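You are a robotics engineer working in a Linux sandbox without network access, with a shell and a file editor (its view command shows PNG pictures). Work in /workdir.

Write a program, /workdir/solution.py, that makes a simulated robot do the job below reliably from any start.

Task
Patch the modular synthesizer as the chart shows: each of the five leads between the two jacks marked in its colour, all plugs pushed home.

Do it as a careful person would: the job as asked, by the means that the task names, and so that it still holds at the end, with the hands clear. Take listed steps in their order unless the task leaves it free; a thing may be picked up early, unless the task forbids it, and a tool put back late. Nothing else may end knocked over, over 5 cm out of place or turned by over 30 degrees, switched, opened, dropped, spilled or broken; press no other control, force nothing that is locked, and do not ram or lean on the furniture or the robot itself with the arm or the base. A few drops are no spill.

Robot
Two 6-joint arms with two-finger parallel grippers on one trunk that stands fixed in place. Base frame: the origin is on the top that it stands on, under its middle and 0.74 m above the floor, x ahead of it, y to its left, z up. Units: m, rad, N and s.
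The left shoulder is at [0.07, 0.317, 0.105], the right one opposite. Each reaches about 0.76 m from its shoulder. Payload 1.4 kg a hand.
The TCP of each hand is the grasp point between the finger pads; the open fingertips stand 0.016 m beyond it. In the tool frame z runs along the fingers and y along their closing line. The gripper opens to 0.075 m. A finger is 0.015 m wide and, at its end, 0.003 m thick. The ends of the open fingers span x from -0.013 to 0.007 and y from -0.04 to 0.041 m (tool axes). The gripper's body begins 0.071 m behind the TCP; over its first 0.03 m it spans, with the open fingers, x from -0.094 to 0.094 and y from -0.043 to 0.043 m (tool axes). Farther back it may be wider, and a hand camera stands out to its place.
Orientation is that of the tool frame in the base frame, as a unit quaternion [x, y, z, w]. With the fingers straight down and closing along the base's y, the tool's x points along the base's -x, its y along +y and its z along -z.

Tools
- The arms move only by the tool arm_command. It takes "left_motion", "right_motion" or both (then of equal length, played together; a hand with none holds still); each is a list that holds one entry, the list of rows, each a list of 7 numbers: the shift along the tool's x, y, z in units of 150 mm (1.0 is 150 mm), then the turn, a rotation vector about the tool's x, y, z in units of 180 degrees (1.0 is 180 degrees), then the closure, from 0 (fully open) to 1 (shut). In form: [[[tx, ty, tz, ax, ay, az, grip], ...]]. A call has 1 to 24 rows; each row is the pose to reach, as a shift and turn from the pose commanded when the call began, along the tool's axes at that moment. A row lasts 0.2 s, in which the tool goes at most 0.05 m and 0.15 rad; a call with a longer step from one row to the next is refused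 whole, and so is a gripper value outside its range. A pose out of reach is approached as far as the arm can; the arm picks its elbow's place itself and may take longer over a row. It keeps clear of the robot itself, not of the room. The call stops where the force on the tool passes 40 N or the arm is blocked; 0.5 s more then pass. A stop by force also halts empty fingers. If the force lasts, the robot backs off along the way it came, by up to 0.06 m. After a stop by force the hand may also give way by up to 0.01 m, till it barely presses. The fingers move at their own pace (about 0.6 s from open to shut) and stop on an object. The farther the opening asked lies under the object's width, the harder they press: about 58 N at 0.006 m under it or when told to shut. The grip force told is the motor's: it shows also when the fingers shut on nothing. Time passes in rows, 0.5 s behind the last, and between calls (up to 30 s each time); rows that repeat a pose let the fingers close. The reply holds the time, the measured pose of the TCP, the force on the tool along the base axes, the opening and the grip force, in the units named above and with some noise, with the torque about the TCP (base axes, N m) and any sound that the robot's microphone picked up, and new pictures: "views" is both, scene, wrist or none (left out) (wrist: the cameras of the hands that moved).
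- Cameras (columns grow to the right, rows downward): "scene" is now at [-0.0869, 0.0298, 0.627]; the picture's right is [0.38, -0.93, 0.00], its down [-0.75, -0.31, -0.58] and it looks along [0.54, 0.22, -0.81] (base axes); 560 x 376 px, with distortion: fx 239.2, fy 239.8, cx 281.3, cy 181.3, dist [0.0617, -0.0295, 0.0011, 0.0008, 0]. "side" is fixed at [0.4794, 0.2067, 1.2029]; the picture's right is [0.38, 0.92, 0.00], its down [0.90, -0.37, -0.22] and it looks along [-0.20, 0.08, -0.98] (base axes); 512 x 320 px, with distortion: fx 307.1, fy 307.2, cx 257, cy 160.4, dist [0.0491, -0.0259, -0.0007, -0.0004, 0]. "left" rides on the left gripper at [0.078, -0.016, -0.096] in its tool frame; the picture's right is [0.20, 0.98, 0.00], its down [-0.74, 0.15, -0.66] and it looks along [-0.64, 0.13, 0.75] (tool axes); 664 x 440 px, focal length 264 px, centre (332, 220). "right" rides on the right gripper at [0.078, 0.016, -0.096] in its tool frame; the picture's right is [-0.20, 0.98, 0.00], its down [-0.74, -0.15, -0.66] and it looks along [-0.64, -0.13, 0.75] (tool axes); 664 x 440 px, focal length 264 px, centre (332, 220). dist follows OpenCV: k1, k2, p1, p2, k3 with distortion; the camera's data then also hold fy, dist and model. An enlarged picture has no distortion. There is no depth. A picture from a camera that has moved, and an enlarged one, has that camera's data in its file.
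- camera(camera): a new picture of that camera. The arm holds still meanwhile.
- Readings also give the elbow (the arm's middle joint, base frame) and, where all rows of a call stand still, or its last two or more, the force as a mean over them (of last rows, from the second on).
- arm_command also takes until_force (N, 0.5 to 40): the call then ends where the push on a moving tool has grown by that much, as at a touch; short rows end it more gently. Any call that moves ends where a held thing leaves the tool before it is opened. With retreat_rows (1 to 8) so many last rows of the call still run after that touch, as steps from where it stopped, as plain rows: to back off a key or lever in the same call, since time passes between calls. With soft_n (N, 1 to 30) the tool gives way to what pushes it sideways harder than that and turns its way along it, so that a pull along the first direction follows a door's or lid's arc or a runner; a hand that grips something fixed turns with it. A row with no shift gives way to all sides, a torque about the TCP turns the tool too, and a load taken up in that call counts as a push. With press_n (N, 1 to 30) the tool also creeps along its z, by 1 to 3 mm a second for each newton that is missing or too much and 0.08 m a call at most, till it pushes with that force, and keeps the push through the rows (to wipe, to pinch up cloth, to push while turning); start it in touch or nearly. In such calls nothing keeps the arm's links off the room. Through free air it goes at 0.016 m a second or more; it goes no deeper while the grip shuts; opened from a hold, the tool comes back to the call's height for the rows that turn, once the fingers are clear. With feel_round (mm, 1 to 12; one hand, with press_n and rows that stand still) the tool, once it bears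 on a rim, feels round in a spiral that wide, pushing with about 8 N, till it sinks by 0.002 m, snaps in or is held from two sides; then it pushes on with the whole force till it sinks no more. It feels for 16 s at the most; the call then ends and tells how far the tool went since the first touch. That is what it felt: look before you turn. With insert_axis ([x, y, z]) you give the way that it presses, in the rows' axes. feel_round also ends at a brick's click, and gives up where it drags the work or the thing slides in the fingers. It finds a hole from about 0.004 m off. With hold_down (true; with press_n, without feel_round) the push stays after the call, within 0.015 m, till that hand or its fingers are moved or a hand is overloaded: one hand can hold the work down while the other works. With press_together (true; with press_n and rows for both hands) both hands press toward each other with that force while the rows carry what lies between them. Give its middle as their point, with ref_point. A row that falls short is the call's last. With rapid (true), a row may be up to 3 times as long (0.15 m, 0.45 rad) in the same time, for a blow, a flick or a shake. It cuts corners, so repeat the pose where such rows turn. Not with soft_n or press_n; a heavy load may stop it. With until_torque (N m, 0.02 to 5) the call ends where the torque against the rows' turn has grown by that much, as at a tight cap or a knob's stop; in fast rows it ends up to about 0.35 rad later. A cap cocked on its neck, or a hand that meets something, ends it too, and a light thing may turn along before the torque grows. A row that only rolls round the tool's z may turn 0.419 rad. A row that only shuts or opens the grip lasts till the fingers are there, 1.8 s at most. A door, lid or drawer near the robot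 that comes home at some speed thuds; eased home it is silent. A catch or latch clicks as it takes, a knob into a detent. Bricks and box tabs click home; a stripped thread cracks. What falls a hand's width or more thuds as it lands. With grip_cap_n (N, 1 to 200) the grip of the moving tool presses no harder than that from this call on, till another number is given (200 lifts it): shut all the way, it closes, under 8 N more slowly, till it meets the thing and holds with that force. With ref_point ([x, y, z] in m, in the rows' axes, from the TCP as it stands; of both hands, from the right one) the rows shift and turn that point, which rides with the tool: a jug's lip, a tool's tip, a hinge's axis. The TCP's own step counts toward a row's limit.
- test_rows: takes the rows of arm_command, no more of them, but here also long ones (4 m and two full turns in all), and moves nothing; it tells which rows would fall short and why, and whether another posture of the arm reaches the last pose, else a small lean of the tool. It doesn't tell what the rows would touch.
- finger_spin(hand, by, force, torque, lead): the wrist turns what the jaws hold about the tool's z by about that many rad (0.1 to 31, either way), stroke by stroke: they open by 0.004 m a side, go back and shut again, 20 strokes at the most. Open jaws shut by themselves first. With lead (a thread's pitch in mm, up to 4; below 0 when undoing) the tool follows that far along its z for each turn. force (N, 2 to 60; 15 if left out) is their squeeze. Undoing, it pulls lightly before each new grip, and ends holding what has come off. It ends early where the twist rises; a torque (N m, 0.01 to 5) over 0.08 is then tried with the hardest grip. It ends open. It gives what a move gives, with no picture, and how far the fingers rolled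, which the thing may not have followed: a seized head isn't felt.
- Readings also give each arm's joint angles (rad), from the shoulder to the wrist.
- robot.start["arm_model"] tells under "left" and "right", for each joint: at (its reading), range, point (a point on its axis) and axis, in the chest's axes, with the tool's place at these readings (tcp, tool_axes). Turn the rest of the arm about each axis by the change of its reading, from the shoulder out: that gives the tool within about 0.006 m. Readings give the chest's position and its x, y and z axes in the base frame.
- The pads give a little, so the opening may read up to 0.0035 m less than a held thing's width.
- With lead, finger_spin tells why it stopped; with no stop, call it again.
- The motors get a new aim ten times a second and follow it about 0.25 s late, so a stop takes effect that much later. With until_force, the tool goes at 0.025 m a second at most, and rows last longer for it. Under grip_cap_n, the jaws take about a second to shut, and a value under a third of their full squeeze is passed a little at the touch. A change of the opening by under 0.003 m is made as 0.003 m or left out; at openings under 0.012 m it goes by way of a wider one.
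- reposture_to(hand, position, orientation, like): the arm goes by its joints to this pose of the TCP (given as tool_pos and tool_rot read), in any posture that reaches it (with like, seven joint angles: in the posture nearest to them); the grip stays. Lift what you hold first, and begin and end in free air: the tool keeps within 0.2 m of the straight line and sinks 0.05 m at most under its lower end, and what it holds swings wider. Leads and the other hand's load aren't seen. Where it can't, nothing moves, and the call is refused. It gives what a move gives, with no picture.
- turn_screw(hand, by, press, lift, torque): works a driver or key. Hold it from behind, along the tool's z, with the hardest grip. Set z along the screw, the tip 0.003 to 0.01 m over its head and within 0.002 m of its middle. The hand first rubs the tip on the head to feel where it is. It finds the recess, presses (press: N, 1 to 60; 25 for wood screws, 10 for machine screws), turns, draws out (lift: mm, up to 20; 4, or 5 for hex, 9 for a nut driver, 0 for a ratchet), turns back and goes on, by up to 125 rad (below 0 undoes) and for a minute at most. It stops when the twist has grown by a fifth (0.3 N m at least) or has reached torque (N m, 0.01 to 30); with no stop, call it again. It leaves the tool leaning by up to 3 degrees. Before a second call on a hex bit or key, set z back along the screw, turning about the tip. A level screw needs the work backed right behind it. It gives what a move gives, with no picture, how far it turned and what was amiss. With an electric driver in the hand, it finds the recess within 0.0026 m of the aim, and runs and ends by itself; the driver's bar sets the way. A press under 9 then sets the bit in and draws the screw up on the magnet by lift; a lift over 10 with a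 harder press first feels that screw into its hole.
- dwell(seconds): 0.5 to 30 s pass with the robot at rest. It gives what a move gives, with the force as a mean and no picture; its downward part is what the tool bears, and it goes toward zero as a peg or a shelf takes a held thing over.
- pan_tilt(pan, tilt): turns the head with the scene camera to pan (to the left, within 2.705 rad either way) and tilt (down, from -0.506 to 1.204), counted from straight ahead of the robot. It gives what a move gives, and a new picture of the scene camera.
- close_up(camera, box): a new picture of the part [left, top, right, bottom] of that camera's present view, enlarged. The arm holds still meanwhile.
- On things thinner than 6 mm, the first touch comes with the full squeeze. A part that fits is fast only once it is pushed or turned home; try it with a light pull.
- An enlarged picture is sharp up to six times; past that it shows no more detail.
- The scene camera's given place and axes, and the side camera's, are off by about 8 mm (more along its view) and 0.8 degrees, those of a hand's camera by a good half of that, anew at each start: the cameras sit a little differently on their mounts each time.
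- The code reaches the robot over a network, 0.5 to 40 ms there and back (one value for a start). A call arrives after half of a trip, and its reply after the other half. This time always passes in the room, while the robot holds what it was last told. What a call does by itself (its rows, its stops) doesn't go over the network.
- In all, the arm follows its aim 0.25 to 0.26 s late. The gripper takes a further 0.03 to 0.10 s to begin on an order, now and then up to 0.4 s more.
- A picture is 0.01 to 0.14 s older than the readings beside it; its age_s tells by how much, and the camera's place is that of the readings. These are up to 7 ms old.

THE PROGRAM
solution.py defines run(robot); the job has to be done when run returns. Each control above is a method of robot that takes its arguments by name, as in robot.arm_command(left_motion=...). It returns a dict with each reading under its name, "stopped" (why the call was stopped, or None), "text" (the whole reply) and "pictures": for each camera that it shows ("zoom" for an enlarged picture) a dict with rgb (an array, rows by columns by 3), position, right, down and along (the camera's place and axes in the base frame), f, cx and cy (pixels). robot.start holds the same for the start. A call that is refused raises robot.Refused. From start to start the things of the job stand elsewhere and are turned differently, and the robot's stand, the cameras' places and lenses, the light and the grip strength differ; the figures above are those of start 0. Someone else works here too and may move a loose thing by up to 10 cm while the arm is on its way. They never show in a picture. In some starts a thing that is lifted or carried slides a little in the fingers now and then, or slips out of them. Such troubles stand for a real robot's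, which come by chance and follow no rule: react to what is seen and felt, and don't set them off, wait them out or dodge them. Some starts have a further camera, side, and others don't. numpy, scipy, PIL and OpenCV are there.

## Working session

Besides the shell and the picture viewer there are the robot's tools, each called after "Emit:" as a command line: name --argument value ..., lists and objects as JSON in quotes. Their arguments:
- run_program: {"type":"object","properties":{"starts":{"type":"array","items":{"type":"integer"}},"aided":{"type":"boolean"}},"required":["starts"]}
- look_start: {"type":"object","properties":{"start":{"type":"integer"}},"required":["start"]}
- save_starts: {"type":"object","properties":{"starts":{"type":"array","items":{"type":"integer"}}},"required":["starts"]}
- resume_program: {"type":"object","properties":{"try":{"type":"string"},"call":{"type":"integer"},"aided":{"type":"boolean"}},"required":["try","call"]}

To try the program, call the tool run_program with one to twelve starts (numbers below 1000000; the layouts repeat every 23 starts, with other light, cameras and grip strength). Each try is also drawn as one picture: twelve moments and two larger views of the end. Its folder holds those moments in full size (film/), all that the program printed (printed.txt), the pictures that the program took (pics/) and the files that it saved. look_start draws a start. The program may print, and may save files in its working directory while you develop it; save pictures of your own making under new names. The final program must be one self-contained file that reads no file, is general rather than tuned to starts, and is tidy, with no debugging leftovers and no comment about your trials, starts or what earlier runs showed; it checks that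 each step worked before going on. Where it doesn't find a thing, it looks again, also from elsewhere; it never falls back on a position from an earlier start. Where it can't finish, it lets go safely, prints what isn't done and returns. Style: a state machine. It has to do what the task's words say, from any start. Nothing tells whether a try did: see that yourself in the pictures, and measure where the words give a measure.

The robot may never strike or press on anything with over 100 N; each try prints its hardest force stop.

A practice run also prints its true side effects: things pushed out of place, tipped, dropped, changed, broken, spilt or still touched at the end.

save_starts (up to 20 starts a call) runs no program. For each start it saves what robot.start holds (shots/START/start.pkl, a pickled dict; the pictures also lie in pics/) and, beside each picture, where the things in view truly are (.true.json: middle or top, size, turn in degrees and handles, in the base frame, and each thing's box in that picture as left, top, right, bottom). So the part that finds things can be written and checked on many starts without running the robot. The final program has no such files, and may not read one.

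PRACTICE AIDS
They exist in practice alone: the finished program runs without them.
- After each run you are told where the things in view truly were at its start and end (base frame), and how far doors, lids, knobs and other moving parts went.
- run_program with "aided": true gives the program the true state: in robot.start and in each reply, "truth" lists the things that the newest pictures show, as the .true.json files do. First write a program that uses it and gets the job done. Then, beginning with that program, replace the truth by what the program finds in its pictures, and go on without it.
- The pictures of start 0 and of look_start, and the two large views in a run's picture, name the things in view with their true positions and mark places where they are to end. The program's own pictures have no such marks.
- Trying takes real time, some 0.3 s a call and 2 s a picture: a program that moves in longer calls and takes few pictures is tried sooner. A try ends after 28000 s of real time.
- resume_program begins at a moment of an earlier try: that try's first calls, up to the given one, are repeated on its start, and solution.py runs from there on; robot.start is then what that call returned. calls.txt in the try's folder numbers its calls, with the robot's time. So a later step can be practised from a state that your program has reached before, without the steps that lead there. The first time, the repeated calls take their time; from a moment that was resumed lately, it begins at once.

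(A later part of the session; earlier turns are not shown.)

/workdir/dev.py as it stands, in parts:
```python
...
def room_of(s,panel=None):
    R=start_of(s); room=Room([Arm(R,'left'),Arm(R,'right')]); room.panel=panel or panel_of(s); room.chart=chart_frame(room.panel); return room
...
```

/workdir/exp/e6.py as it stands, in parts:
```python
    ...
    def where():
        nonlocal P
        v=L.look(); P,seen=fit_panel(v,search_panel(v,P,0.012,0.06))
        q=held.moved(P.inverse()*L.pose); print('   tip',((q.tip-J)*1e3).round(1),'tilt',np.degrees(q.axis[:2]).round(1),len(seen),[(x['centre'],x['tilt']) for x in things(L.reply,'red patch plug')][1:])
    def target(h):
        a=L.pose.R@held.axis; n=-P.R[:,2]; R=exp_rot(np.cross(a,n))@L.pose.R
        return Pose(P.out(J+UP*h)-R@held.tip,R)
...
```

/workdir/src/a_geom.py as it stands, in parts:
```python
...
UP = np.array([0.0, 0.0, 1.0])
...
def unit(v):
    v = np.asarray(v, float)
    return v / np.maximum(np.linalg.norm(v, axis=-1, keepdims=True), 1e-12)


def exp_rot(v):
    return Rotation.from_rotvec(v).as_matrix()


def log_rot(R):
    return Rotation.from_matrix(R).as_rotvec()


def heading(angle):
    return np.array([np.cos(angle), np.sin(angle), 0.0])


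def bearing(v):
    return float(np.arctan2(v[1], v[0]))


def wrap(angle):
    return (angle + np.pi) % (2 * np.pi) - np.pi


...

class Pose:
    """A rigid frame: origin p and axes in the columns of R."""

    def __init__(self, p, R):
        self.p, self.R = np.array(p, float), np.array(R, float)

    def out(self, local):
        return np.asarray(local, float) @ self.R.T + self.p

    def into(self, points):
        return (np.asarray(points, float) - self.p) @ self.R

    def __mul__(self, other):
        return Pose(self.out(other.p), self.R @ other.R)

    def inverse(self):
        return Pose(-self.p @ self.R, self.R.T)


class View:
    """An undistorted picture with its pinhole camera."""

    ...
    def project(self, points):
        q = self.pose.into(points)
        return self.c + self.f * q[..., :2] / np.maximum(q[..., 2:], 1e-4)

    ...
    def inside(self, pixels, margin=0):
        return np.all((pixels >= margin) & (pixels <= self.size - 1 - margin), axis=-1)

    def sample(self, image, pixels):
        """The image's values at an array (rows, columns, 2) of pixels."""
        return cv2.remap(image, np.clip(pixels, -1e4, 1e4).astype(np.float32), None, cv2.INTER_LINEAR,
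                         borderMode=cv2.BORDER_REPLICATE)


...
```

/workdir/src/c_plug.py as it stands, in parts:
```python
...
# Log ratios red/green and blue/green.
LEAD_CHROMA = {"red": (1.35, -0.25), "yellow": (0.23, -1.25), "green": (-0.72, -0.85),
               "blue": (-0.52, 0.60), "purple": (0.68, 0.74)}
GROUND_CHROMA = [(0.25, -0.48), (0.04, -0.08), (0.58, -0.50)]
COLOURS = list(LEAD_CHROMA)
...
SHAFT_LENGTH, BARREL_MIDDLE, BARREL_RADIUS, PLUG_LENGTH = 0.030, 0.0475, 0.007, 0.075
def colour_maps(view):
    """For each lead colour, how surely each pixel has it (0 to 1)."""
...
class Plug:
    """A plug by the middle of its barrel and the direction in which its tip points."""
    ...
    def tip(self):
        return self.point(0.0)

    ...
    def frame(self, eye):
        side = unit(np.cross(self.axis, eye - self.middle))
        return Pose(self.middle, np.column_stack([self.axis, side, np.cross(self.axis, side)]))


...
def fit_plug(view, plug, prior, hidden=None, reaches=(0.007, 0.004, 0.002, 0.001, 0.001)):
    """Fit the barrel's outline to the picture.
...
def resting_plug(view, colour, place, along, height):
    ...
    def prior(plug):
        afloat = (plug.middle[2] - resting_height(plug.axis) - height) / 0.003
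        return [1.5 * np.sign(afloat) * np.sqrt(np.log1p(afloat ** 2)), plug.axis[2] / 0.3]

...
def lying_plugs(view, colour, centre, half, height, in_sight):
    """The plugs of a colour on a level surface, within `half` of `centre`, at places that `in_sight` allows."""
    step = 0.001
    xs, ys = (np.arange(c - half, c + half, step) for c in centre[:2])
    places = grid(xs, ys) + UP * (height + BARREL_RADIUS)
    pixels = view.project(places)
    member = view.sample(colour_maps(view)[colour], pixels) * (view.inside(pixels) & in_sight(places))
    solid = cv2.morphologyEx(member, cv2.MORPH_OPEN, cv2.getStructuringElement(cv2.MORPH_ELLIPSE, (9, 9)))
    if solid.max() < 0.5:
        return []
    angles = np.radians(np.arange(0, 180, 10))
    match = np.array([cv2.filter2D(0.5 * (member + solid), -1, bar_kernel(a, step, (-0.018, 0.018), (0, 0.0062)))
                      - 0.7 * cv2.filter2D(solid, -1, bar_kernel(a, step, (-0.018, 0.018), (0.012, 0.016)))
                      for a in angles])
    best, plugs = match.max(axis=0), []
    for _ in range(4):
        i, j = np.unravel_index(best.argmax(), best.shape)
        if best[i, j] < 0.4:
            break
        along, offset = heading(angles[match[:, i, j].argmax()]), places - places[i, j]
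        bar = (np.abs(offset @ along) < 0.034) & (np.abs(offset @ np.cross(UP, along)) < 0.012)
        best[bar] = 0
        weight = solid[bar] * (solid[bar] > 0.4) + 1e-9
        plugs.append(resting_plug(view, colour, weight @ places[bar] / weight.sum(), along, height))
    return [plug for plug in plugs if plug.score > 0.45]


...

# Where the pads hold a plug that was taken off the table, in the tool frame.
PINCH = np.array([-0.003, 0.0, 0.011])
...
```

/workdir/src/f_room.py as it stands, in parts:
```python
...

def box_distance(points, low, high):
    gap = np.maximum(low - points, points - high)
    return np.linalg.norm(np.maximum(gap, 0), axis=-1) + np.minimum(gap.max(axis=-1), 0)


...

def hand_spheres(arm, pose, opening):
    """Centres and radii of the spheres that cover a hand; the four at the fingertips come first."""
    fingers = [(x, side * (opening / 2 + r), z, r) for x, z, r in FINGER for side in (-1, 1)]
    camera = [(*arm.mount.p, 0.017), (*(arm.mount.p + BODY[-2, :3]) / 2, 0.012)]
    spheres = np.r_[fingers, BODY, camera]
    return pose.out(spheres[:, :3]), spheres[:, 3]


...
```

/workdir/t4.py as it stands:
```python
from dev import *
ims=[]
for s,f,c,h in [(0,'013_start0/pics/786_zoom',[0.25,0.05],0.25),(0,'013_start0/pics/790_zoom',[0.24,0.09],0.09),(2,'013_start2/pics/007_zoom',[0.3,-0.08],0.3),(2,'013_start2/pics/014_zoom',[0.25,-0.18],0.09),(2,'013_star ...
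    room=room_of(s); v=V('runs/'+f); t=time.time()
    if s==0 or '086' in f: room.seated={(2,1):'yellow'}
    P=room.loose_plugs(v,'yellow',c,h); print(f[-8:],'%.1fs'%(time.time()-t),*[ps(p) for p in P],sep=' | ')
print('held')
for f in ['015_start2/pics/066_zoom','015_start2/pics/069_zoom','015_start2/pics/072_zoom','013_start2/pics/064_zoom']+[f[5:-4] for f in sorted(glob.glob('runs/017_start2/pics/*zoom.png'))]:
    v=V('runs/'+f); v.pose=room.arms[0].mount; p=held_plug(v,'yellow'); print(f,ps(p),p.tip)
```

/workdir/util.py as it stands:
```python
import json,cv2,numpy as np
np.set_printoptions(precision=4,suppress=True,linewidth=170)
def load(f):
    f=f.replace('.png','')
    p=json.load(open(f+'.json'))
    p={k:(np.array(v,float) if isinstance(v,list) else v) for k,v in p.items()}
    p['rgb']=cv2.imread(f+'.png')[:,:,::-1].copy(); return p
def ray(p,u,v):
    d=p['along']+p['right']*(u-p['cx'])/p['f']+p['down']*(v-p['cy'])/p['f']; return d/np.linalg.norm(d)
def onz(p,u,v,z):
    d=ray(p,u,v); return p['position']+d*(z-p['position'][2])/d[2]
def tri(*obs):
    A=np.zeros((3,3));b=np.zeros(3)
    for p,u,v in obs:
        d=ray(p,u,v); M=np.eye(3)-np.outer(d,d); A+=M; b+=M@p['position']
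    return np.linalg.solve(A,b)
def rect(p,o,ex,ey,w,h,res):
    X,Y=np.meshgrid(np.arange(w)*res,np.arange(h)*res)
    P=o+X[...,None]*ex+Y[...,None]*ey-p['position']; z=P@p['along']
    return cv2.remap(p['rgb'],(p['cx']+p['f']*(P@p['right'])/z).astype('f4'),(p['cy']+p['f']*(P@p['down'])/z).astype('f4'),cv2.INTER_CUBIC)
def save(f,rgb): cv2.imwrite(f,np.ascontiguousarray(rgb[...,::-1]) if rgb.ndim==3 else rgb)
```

```bash
cd /workdir && cp -r src src_old
python3 - <<'E'
import re
p='/workdir/src/c_plug.py'; s=open(p).read()
s=s.replace('"yellow": (0.23, -1.25)','"yellow": (0.18, -1.0)').replace('[(0.25, -0.48), (0.04','[(0.23, -0.42), (0.04')
s=s.replace('''        return [1.5 * np.sign(afloat) * np.sqrt(np.log1p(afloat ** 2)), plug.axis[2] / 0.3]''',
'''        return [1.5 * np.sqrt(np.log1p(afloat ** 2)) if afloat > 0 else afloat, plug.axis[2] / 0.3]''')
s=s.replace('''    solid = cv2.morphologyEx(member, cv2.MORPH_OPEN, cv2.getStructuringElement(cv2.MORPH_ELLIPSE, (9, 9)))
''','''    solid = member
    for operation, size in ((cv2.MORPH_CLOSE, 3), (cv2.MORPH_OPEN, 9)):
        solid = cv2.morphologyEx(solid, operation, cv2.getStructuringElement(cv2.MORPH_ELLIPSE, (size, size)))
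''')
i=s.index('# Where the pads hold')
s=s[:i]+'''# Where the pads hold a plug, in the tool frame, and how far behind its tip.
PINCH, PINCH_AT = np.array([-0.003, 0.0, 0.011]), 0.051


def pitch_in_hand(held):
    """The angle from the fingers' direction to a held plug's, counted towards the camera's side."""
    return float(np.arctan2(held.axis[0], held.axis[2]))


def pinch_on(held):
    """The point of a held plug's axis that lies between the pads."""
    return held.middle + (PINCH - held.middle) @ held.axis * held.axis


def plug_in_hand(colour, pitch, pinch=PINCH, behind_tip=PINCH_AT):
    axis = np.array([np.sin(pitch), 0, np.cos(pitch)])
    return Plug(colour, pinch + (behind_tip - BARREL_MIDDLE) * axis, axis)


def held_plug(view, expected):
    """The plug between the fingers, from a hand camera's view whose pose is given in the tool frame."""
    def hidden(points):
        beside = np.abs(points[:, 1] - points[:, 1].mean()) > 0.0042
        return beside & (points[:, 0] < 0.011) & (points[:, 2] < 0.021)

    def prior(plug):
        miss = np.cross(plug.middle - PINCH, plug.axis)[1]
        return [plug.middle[1] / 0.004, plug.axis[1] / 0.025, miss / 0.006, (plug.middle - PINCH) @ plug.axis / 0.015]

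    def surprise(plug):
        return abs(wrap(pitch_in_hand(plug) - pitch_in_hand(expected)))

    along, across = np.mgrid[-0.027:0.0271:0.003, -0.0105:0.0106:0.007]
    sign = np.where((np.abs(along) < 0.017) & (np.abs(across) < 0.007), 1.0, -0.7)
    member, guesses = colour_maps(view)[expected.colour], []
    for pitch in pitch_in_hand(expected) + np.radians(np.arange(-108, 109, 6)):
        for behind_tip in np.arange(0.033, 0.0651, 0.004):
            plug = plug_in_hand(expected.colour, pitch, pinch_on(expected), behind_tip)
            points = plug.frame(view.pose.p).out(np.stack([along, across, 0 * along], -1))
            guesses.append((np.sum(view.sample(member, view.project(points)) * sign), pitch, plug))
    guesses.sort(key=lambda guess: -guess[0])
    other = next(guess for guess in guesses if abs(guess[1] - guesses[0][1]) > 0.35)
    fits = [fit_plug(view, plug, prior, hidden) for plug in (guesses[0][2], other[2], expected)]
    return max(fits, key=lambda plug: plug.score - 0.1 * surprise(plug))
'''
open(p,'w').write(s)

p='/workdir/src/a_geom.py'; s=open(p).read()
s=s.replace('''class Pose:''','''def turn_between(a, b):
    return float(np.arccos(np.clip((np.sum(a * b) - 1) / 2, -1, 1)))


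def least_rot(a, b):
    """The smallest rotation that takes the direction a to b."""
    return exp_rot(unit(np.cross(a, b)) * np.arccos(np.clip(a @ b, -1, 1)))


def box_distance(points, low, high):
    gap = np.maximum(low - points, points - high)
    return np.linalg.norm(np.maximum(gap, 0), axis=-1) + np.minimum(gap.max(axis=-1), 0)


def rod_distance(points, a, b):
    share = np.clip((points - a) @ (b - a) / max((b - a) @ (b - a), 1e-12), 0, 1)
    return np.linalg.norm(points - a - share[..., None] * (b - a), axis=-1)


class Pose:''')
s=s.replace('''    def inverse(self):
        return Pose(-self.p @ self.R, self.R.T)
''','''    def inverse(self):
        return Pose(-self.p @ self.R, self.R.T)

    def shifted(self, delta):
        return Pose(self.p + delta, self.R)
''')
open(p,'w').write(s)
E
cat > src/e_arm.py <<'E'


# ------------------------------------------------------------------ the arms

FULL_OPENING = 0.075
# The joints' stiffness in N m/rad, and by what share the links bend beyond what the joints read.
JOINT_STIFFNESS, UNREAD_FLEX = np.array([80.0, 80.0, 80.0, 10.0, 10.0, 10.0]), 0.3
# The spheres (x, y, z, radius) round the left hand that the robot keeps off its own arm.
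GUARD_SPHERES = np.array([(0.0744, -0.0194, -0.1431, 0.0572), (-0.029, 0.0, -0.0484, 0.0859)])


class Hitch(Exception):
    """A step did not work out."""


class Kinematics:
    """Closed-form kinematics of one arm, from the model that the robot gives."""

    def __init__(self, start, side):
        model, used = start["arm_model"][side], [0, 1, 3, 4, 5, 6]
        chest = Pose(start["chest position"], np.transpose(start["chest axes"]))
        self.level = np.array([0, 0, np.pi / 2, 0, np.pi / 2, 0])
        self.range = np.array(model["range"])[used]
        chain, points, axes = chest, [], []
        for k, angle in zip(used, self.level):
            point, axis = np.array(model["point"][k]), unit(model["axis"][k])
            points.append(chain.out(point))
            axes.append(chain.R @ axis)
            R = exp_rot(axis * (angle - model["at"][k]))
            chain = chain * Pose(point - R @ point, R)
        tool = chain * Pose(model["tcp"], Rotation.from_matrix(np.transpose(model["tool_axes"])).as_matrix())
        wrist = np.array([points[4][0], points[4][1], points[5][2]])
        self.base, self.wrist, self.tool_R = points[0] * [1, 1, 0], tool.into(wrist), tool.R
        self.shoulder = (points[1] - self.base)[[0, 2]]
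        self.upper, self.fore = (points[2] - points[1])[[0, 2]], (points[3] - points[2])[[0, 2]]
        self.link = wrist[0] - points[3][0]
        self.signs = np.sign([axes[0][2], 1, 1, 1, axes[4][2], axes[5][0]])
        self.guard = GUARD_SPHERES * [1, 1 if side == "left" else -1, 1, 1]

    def outward(self, point):
        return bearing(np.asarray(point) - self.base)

    def radius(self, point):
        return float(np.hypot(*(point - self.base)[:2]))

    def joints(self, pose):
        """The joint angles for a tool pose, limits not applied; None if it is too far."""
        wrist = pose.out(self.wrist) - self.base
        turn = bearing(wrist)
        c, s = np.cos(turn), np.sin(turn)
        R = np.array([[c, s, 0], [-s, c, 0], [0, 0, 1]]) @ pose.R @ self.tool_R.T
        pitch, yaw = np.arctan2(-R[2, 0], R[0, 0]), np.arcsin(np.clip(R[1, 0], -1, 1))
        roll = np.arctan2(-R[1, 2], R[1, 1])
        reach = np.array([np.hypot(*wrist[:2]), wrist[2]]) - self.shoulder \
            - self.link * np.array([np.cos(pitch), -np.sin(pitch)])
        a, b, d = np.hypot(*self.upper), np.hypot(*self.fore), np.hypot(*reach)
        if not abs(a - b) < d < a + b - 0.001:
            return None
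        upper = np.arctan2(reach[0], reach[1]) - np.arccos((a * a + d * d - b * b) / (2 * a * d))
        rest = reach - a * np.array([np.sin(upper), np.cos(upper)])
        fore = np.arctan2(rest[0], rest[1]) - np.arctan2(*self.fore)
        upper -= np.arctan2(*self.upper)
        return self.level + self.signs * [turn, upper, fore - upper, pitch - fore, yaw, roll]

    def links(self, q):
        """The places of shoulder, elbow, the forearm's end and the wrist at these joint angles."""
        turn, *bends = (self.signs * (q - self.level))[:4]
        points = [self.shoulder]
        for (x, z), angle in zip((self.upper, self.fore, (self.link, 0.0)), np.cumsum(bends)):
            c, s = np.cos(angle), np.sin(angle)
            points.append(points[-1] + [c * x + s * z, c * z - s * x])
        return self.base + np.array(points) @ [heading(turn), UP]

    def tool(self, q):
        a = self.signs * (q - self.level)
        R = Rotation.from_euler("ZYZ", [a[0], a[1:4].sum(), a[4]]).as_matrix() @ exp_rot([a[5], 0, 0]) @ self.tool_R
        return Pose(self.links(q)[-1] - R @ self.wrist, R)

    def slack(self, pose):
        """How far a pose is within reach: rad to a joint's limit, or tenths of a metre to the arm's own body."""
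        q = self.joints(pose)
        if q is None:
            return -1.0
        slack = min((q - self.range[:, 0]).min(), (self.range[:, 1] - q).min())
        if slack < -0.2:
            return float(slack)
        centres, (shoulder, elbow) = pose.out(self.guard[:, :3]), self.links(q)[:2]
        gaps = np.minimum(rod_distance(centres, self.base, self.base + 0.075 * UP) - 0.05,
                          rod_distance(centres, shoulder, elbow) - 0.0202) - self.guard[:, 3]
        return float(min(slack, 10 * gaps.min()))

    def eased(self, pose, slack=0.05):
        """The pose, tipped or moved outwards as little as it takes to reach it; None if nothing helps."""
        out = heading(self.outward(pose.out(self.wrist)))
        changes = [(angle, shift) for angle in np.radians(np.arange(0, 61, 3)) for shift in np.arange(0, 0.07, 0.01)]
        for angle, shift in sorted(changes, key=lambda change: change[0] + 12 * change[1]):
            eased = Pose(pose.p + shift * out, exp_rot(np.cross(out, UP) * angle) @ pose.R)
            if self.slack(eased) > slack:
                return eased
        return None

    def loaded(self, pose, point, force):
        """The command under which the soft joints keep the tool at `pose` while its `point` pushes with `force`."""
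        q = self.joints(pose)
        if q is None:
            return pose
        torque = np.array([(self.tool(q + dq).out(point) - pose.out(point)) @ force for dq in 1e-5 * np.eye(6)]) / 1e-5
        return self.tool(q + (1 + UNREAD_FLEX) * torque / JOINT_STIFFNESS)


class Arm:
    """One arm with its hand camera. `aim` is the commanded tool pose and `pose` the measured one."""

    def __init__(self, robot, side):
        self.robot, self.side = robot, side
        self.kin = Kinematics(robot.start, side)
        self.absorb(robot.start)
        self.aim, self.jaws = self.pose, FULL_OPENING
        pictures = robot.start["pictures"]
        self.lens = View(pictures[side]) if side in pictures else self.look()
        self.mount = self.pose.inverse() * self.lens.pose

    def absorb(self, reply):
        side = self.side
        self.reply = reply
        self.pose = Pose(reply[side + "_tool_pos"], Rotation.from_quat(reply[side + "_tool_rot"]).as_matrix())
        self.opening = reply[side + "_opening"]

    def motion(self, poses):
        closure = float(np.clip(1 - self.jaws / FULL_OPENING, 0, 1))
        steps = [self.aim.inverse() * pose for pose in poses]
        return {self.side + "_motion": [[[*map(float, s.p / 0.15), *map(float, log_rot(s.R) / np.pi), closure]
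                                         for s in steps]]}

    def reaches(self, poses):
        return "fall short" not in self.robot.test_rows(**self.motion(poses))["text"]

    def follow(self, poses, step=0.025, turn=0.1, hold=0, **options):
        """Go through the poses on straight lines, in rows of at most `step` and `turn`."""
        rows, last = [], self.aim
        for pose in poses:
            shift, twist = pose.p - last.p, log_rot(last.R.T @ pose.R)
            n = max(1, int(np.ceil(max(np.linalg.norm(shift) / step, np.linalg.norm(twist) / turn))))
            rows += [Pose(last.p + shift * k / n, last.R @ exp_rot(twist * k / n)) for k in range(1, n + 1)]
            last = pose
        rows += [last] * hold
        for k in range(0, len(rows), 24):
            self.absorb(self.robot.arm_command(**self.motion(rows[k:k + 24]), **options))
            self.aim = rows[k:k + 24][-1]
            if "commanded pose is now the measured" in self.reply["text"]:
                self.aim = self.pose
                raise Hitch(self.reply["stopped"])

    def go(self, pose, **options):
        self.follow([pose], **options)

    def shift(self, delta, **options):
        self.go(self.aim.shifted(delta), **options)

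    def corrected(self, target):
        """The command, moved by what the measured pose lacks of the target."""
        return Pose(self.aim.p + target.p - self.pose.p, target.R @ self.pose.R.T @ self.aim.R)

    def lag(self, direction, point=np.zeros(3)):
        """How far a point of the tool trails its command."""
        return float((self.aim.out(point) - self.pose.out(point)) @ direction)

    def set_jaws(self, opening, **options):
        self.jaws = opening
        self.go(self.aim, **options)

    def look(self, centre=None, zoom=1.0):
        """A picture of the hand camera, enlarged about a point if one is given."""
        if centre is None:
            reply = self.robot.camera(camera=self.side)
            return View(reply["pictures"][self.side])
        self.lens.pose = self.pose * self.mount
        return enlarge(self.robot, self.side, self.lens, centre, zoom)


def enlarge(robot, camera, lens, centre, zoom):
    half = lens.size / (2.0 * zoom)
    middle = np.clip(lens.project(centre), half, lens.size - half)
    box = [float(v) for v in np.r_[middle - half, middle + half]]
    return View(robot.close_up(camera=camera, box=box)["pictures"]["zoom"])


class Head:
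    """The scene camera on its pan and tilt mount."""

    def __init__(self, robot):
        self.robot = robot
        self.lens = View(robot.start["pictures"]["scene"])

    def look(self, centre, radius):
        """An undistorted picture of what lies within `radius` of a point; turns the head if it has to."""
        sight = np.asarray(centre) - self.lens.pose.p
        half = self.lens.f * radius / np.linalg.norm(sight)
        if not self.lens.inside(self.lens.project(centre), min(1.3 * half, 0.4 * self.lens.size[1])):
            tilt = min(np.arctan2(-sight[2], np.hypot(*sight[:2])), 1.2)
            self.lens = View(self.robot.pan_tilt(pan=bearing(sight), tilt=float(tilt))["pictures"]["scene"])
        return enlarge(self.robot, "scene", self.lens, centre, max(self.lens.size[1] / (2 * half), 1.05))
E
sed -i 's/held_plug(v,.yellow.)/held_plug(v,plug_in_hand("yellow",0.6))/' t4.py
python3 - <<'E'
import re
p='/workdir/src/f_room.py'; s=open(p).read()
i=s.index('def box_distance'); j=s.index('def hand_spheres')
open(p,'w').write(s[:i]+s[j:])
E
python3 t4.py; python3 - <<'E'
from dev import *
room=room_of(0); k=room.arms[0].kin
print(k.range, k.wrist, room.arms[0].mount.p)
q=np.array([0.3,0.4,1.5,0.9,1.2,0.7]); print(k.joints(k.tool(q))-q)
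t=time.time()
for _ in range(1000): k.slack(k.tool(q))
print(time.time()-t)
E
```

```text
786_zoom | 1.1s | yellow [0.2442 0.1008 0.015 ] tilt72 dir-120 pitch-121.2 s0.98 | yellow [0.2929 0.1516 0.0096] tilt79 dir-123 pitch-108.0 s0.46
790_zoom | 0.6s | yellow [0.2256 0.0937 0.0301] tilt53 dir-115 pitch-150.1 s0.90
007_zoom | 1.0s | yellow [ 0.2795 -0.2007  0.0088] tilt97 dir60 pitch75.5 s0.99 | yellow [ 0.2465 -0.1785  0.0083] tilt95 dir59 pitch80.0 s0.98
014_zoom | 0.5s | yellow [ 0.2507 -0.1796  0.0134] tilt89 dir55 pitch91.2 s0.98 | yellow [ 0.2829 -0.2034  0.0115] tilt87 dir54 pitch93.6 s0.82
016_zoom | 0.4s | yellow [ 0.2514 -0.1802  0.0126] tilt88 dir55 pitch92.4 s0.97 | yellow [ 0.2837 -0.2026  0.0124] tilt88 dir55 pitch91.8 s0.70
086_zoom | 1.7s | yellow [ 0.2908 -0.0354  0.009 ] tilt82 dir-53 pitch102.7 s0.99 | yellow [0.2068 0.2018 0.1145] tilt1 dir101 pitch-179.7 s0.78
088_zoom | 0.3s | yellow [ 0.2873 -0.0252  0.0201] tilt76 dir-51 pitch111.2 s0.96
091_zoom | 0.3s | yellow [ 0.287  -0.0266  0.0171] tilt78 dir-51 pitch108.7 s0.94
109_zoom | 0.3s | yellow [ 0.2942 -0.0282  0.0234] tilt72 dir-46 pitch114.7 s0.94
held
015_start2/pics/066_zoom yellow [-0.0043  0.0025  0.0126] tilt158 dir1 pitch21.8 s0.80 [0.0133 0.0029 0.0567]
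015_start2/pics/069_zoom yellow [-0.0062  0.0026  0.0138] tilt157 dir1 pitch22.2 s0.91 [0.0117 0.0032 0.0578]
015_start2/pics/072_zoom yellow [-0.0046  0.0027  0.0119] tilt159 dir1 pitch20.3 s0.77 [0.0119 0.0031 0.0565]
013_start2/pics/064_zoom yellow [-0.0035  0.0025  0.0135] tilt156 dir1 pitch24.0 s0.79 [0.0158 0.003  0.0569]
017_start2/pics/026_zoom yellow [-0.0028  0.0029  0.013 ] tilt82 dir0 pitch97.5 s0.84 [0.0443 0.003  0.0068]
017_start2/pics/032_zoom yellow [-0.0035  0.003   0.0136] tilt90 dir0 pitch89.1 s0.81 [0.044  0.0031 0.0144]
017_start2/pics/035_zoom yellow [-0.0048  0.0031  0.0141] tilt116 dir0 pitch63.9 s0.94 [0.0378 0.0031 0.035 ]
017_start2/pics/037_zoom yellow [-0.0068  0.003   0.0147] tilt145 dir0 pitch34.7 s0.85 [0.0203 0.0033 0.0538]
017_start2/pics/039_zoom yellow [-0.005   0.0021  0.0109] tilt159 dir2 pitch20.1 s0.72 [0.0113 0.003  0.0555]
017_start2/pics/041_zoom yellow [-0.0062  0.0022  0.0085] tilt172 dir13 pitch7.5 s0.66 [0.0001 0.0038 0.0555]
017_start2/pics/045_zoom yellow [-0.0057  0.0022  0.0107] tilt164 dir1 pitch15.5 s0.73 [0.007  0.0026 0.0565]
[[-2.5831  3.0194]
 [-1.5359  2.0595]
 [ 0.0349  3.0543]
 [-1.5359  1.5359]
 [ 0.0349  3.1067]
 [-2.0595  2.0595]] [-0.044  -0.0001 -0.1663] [ 0.0775 -0.0164 -0.0962]
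[-0. -0.  0. -0. -0.  0.]
0.14743804931640625
```

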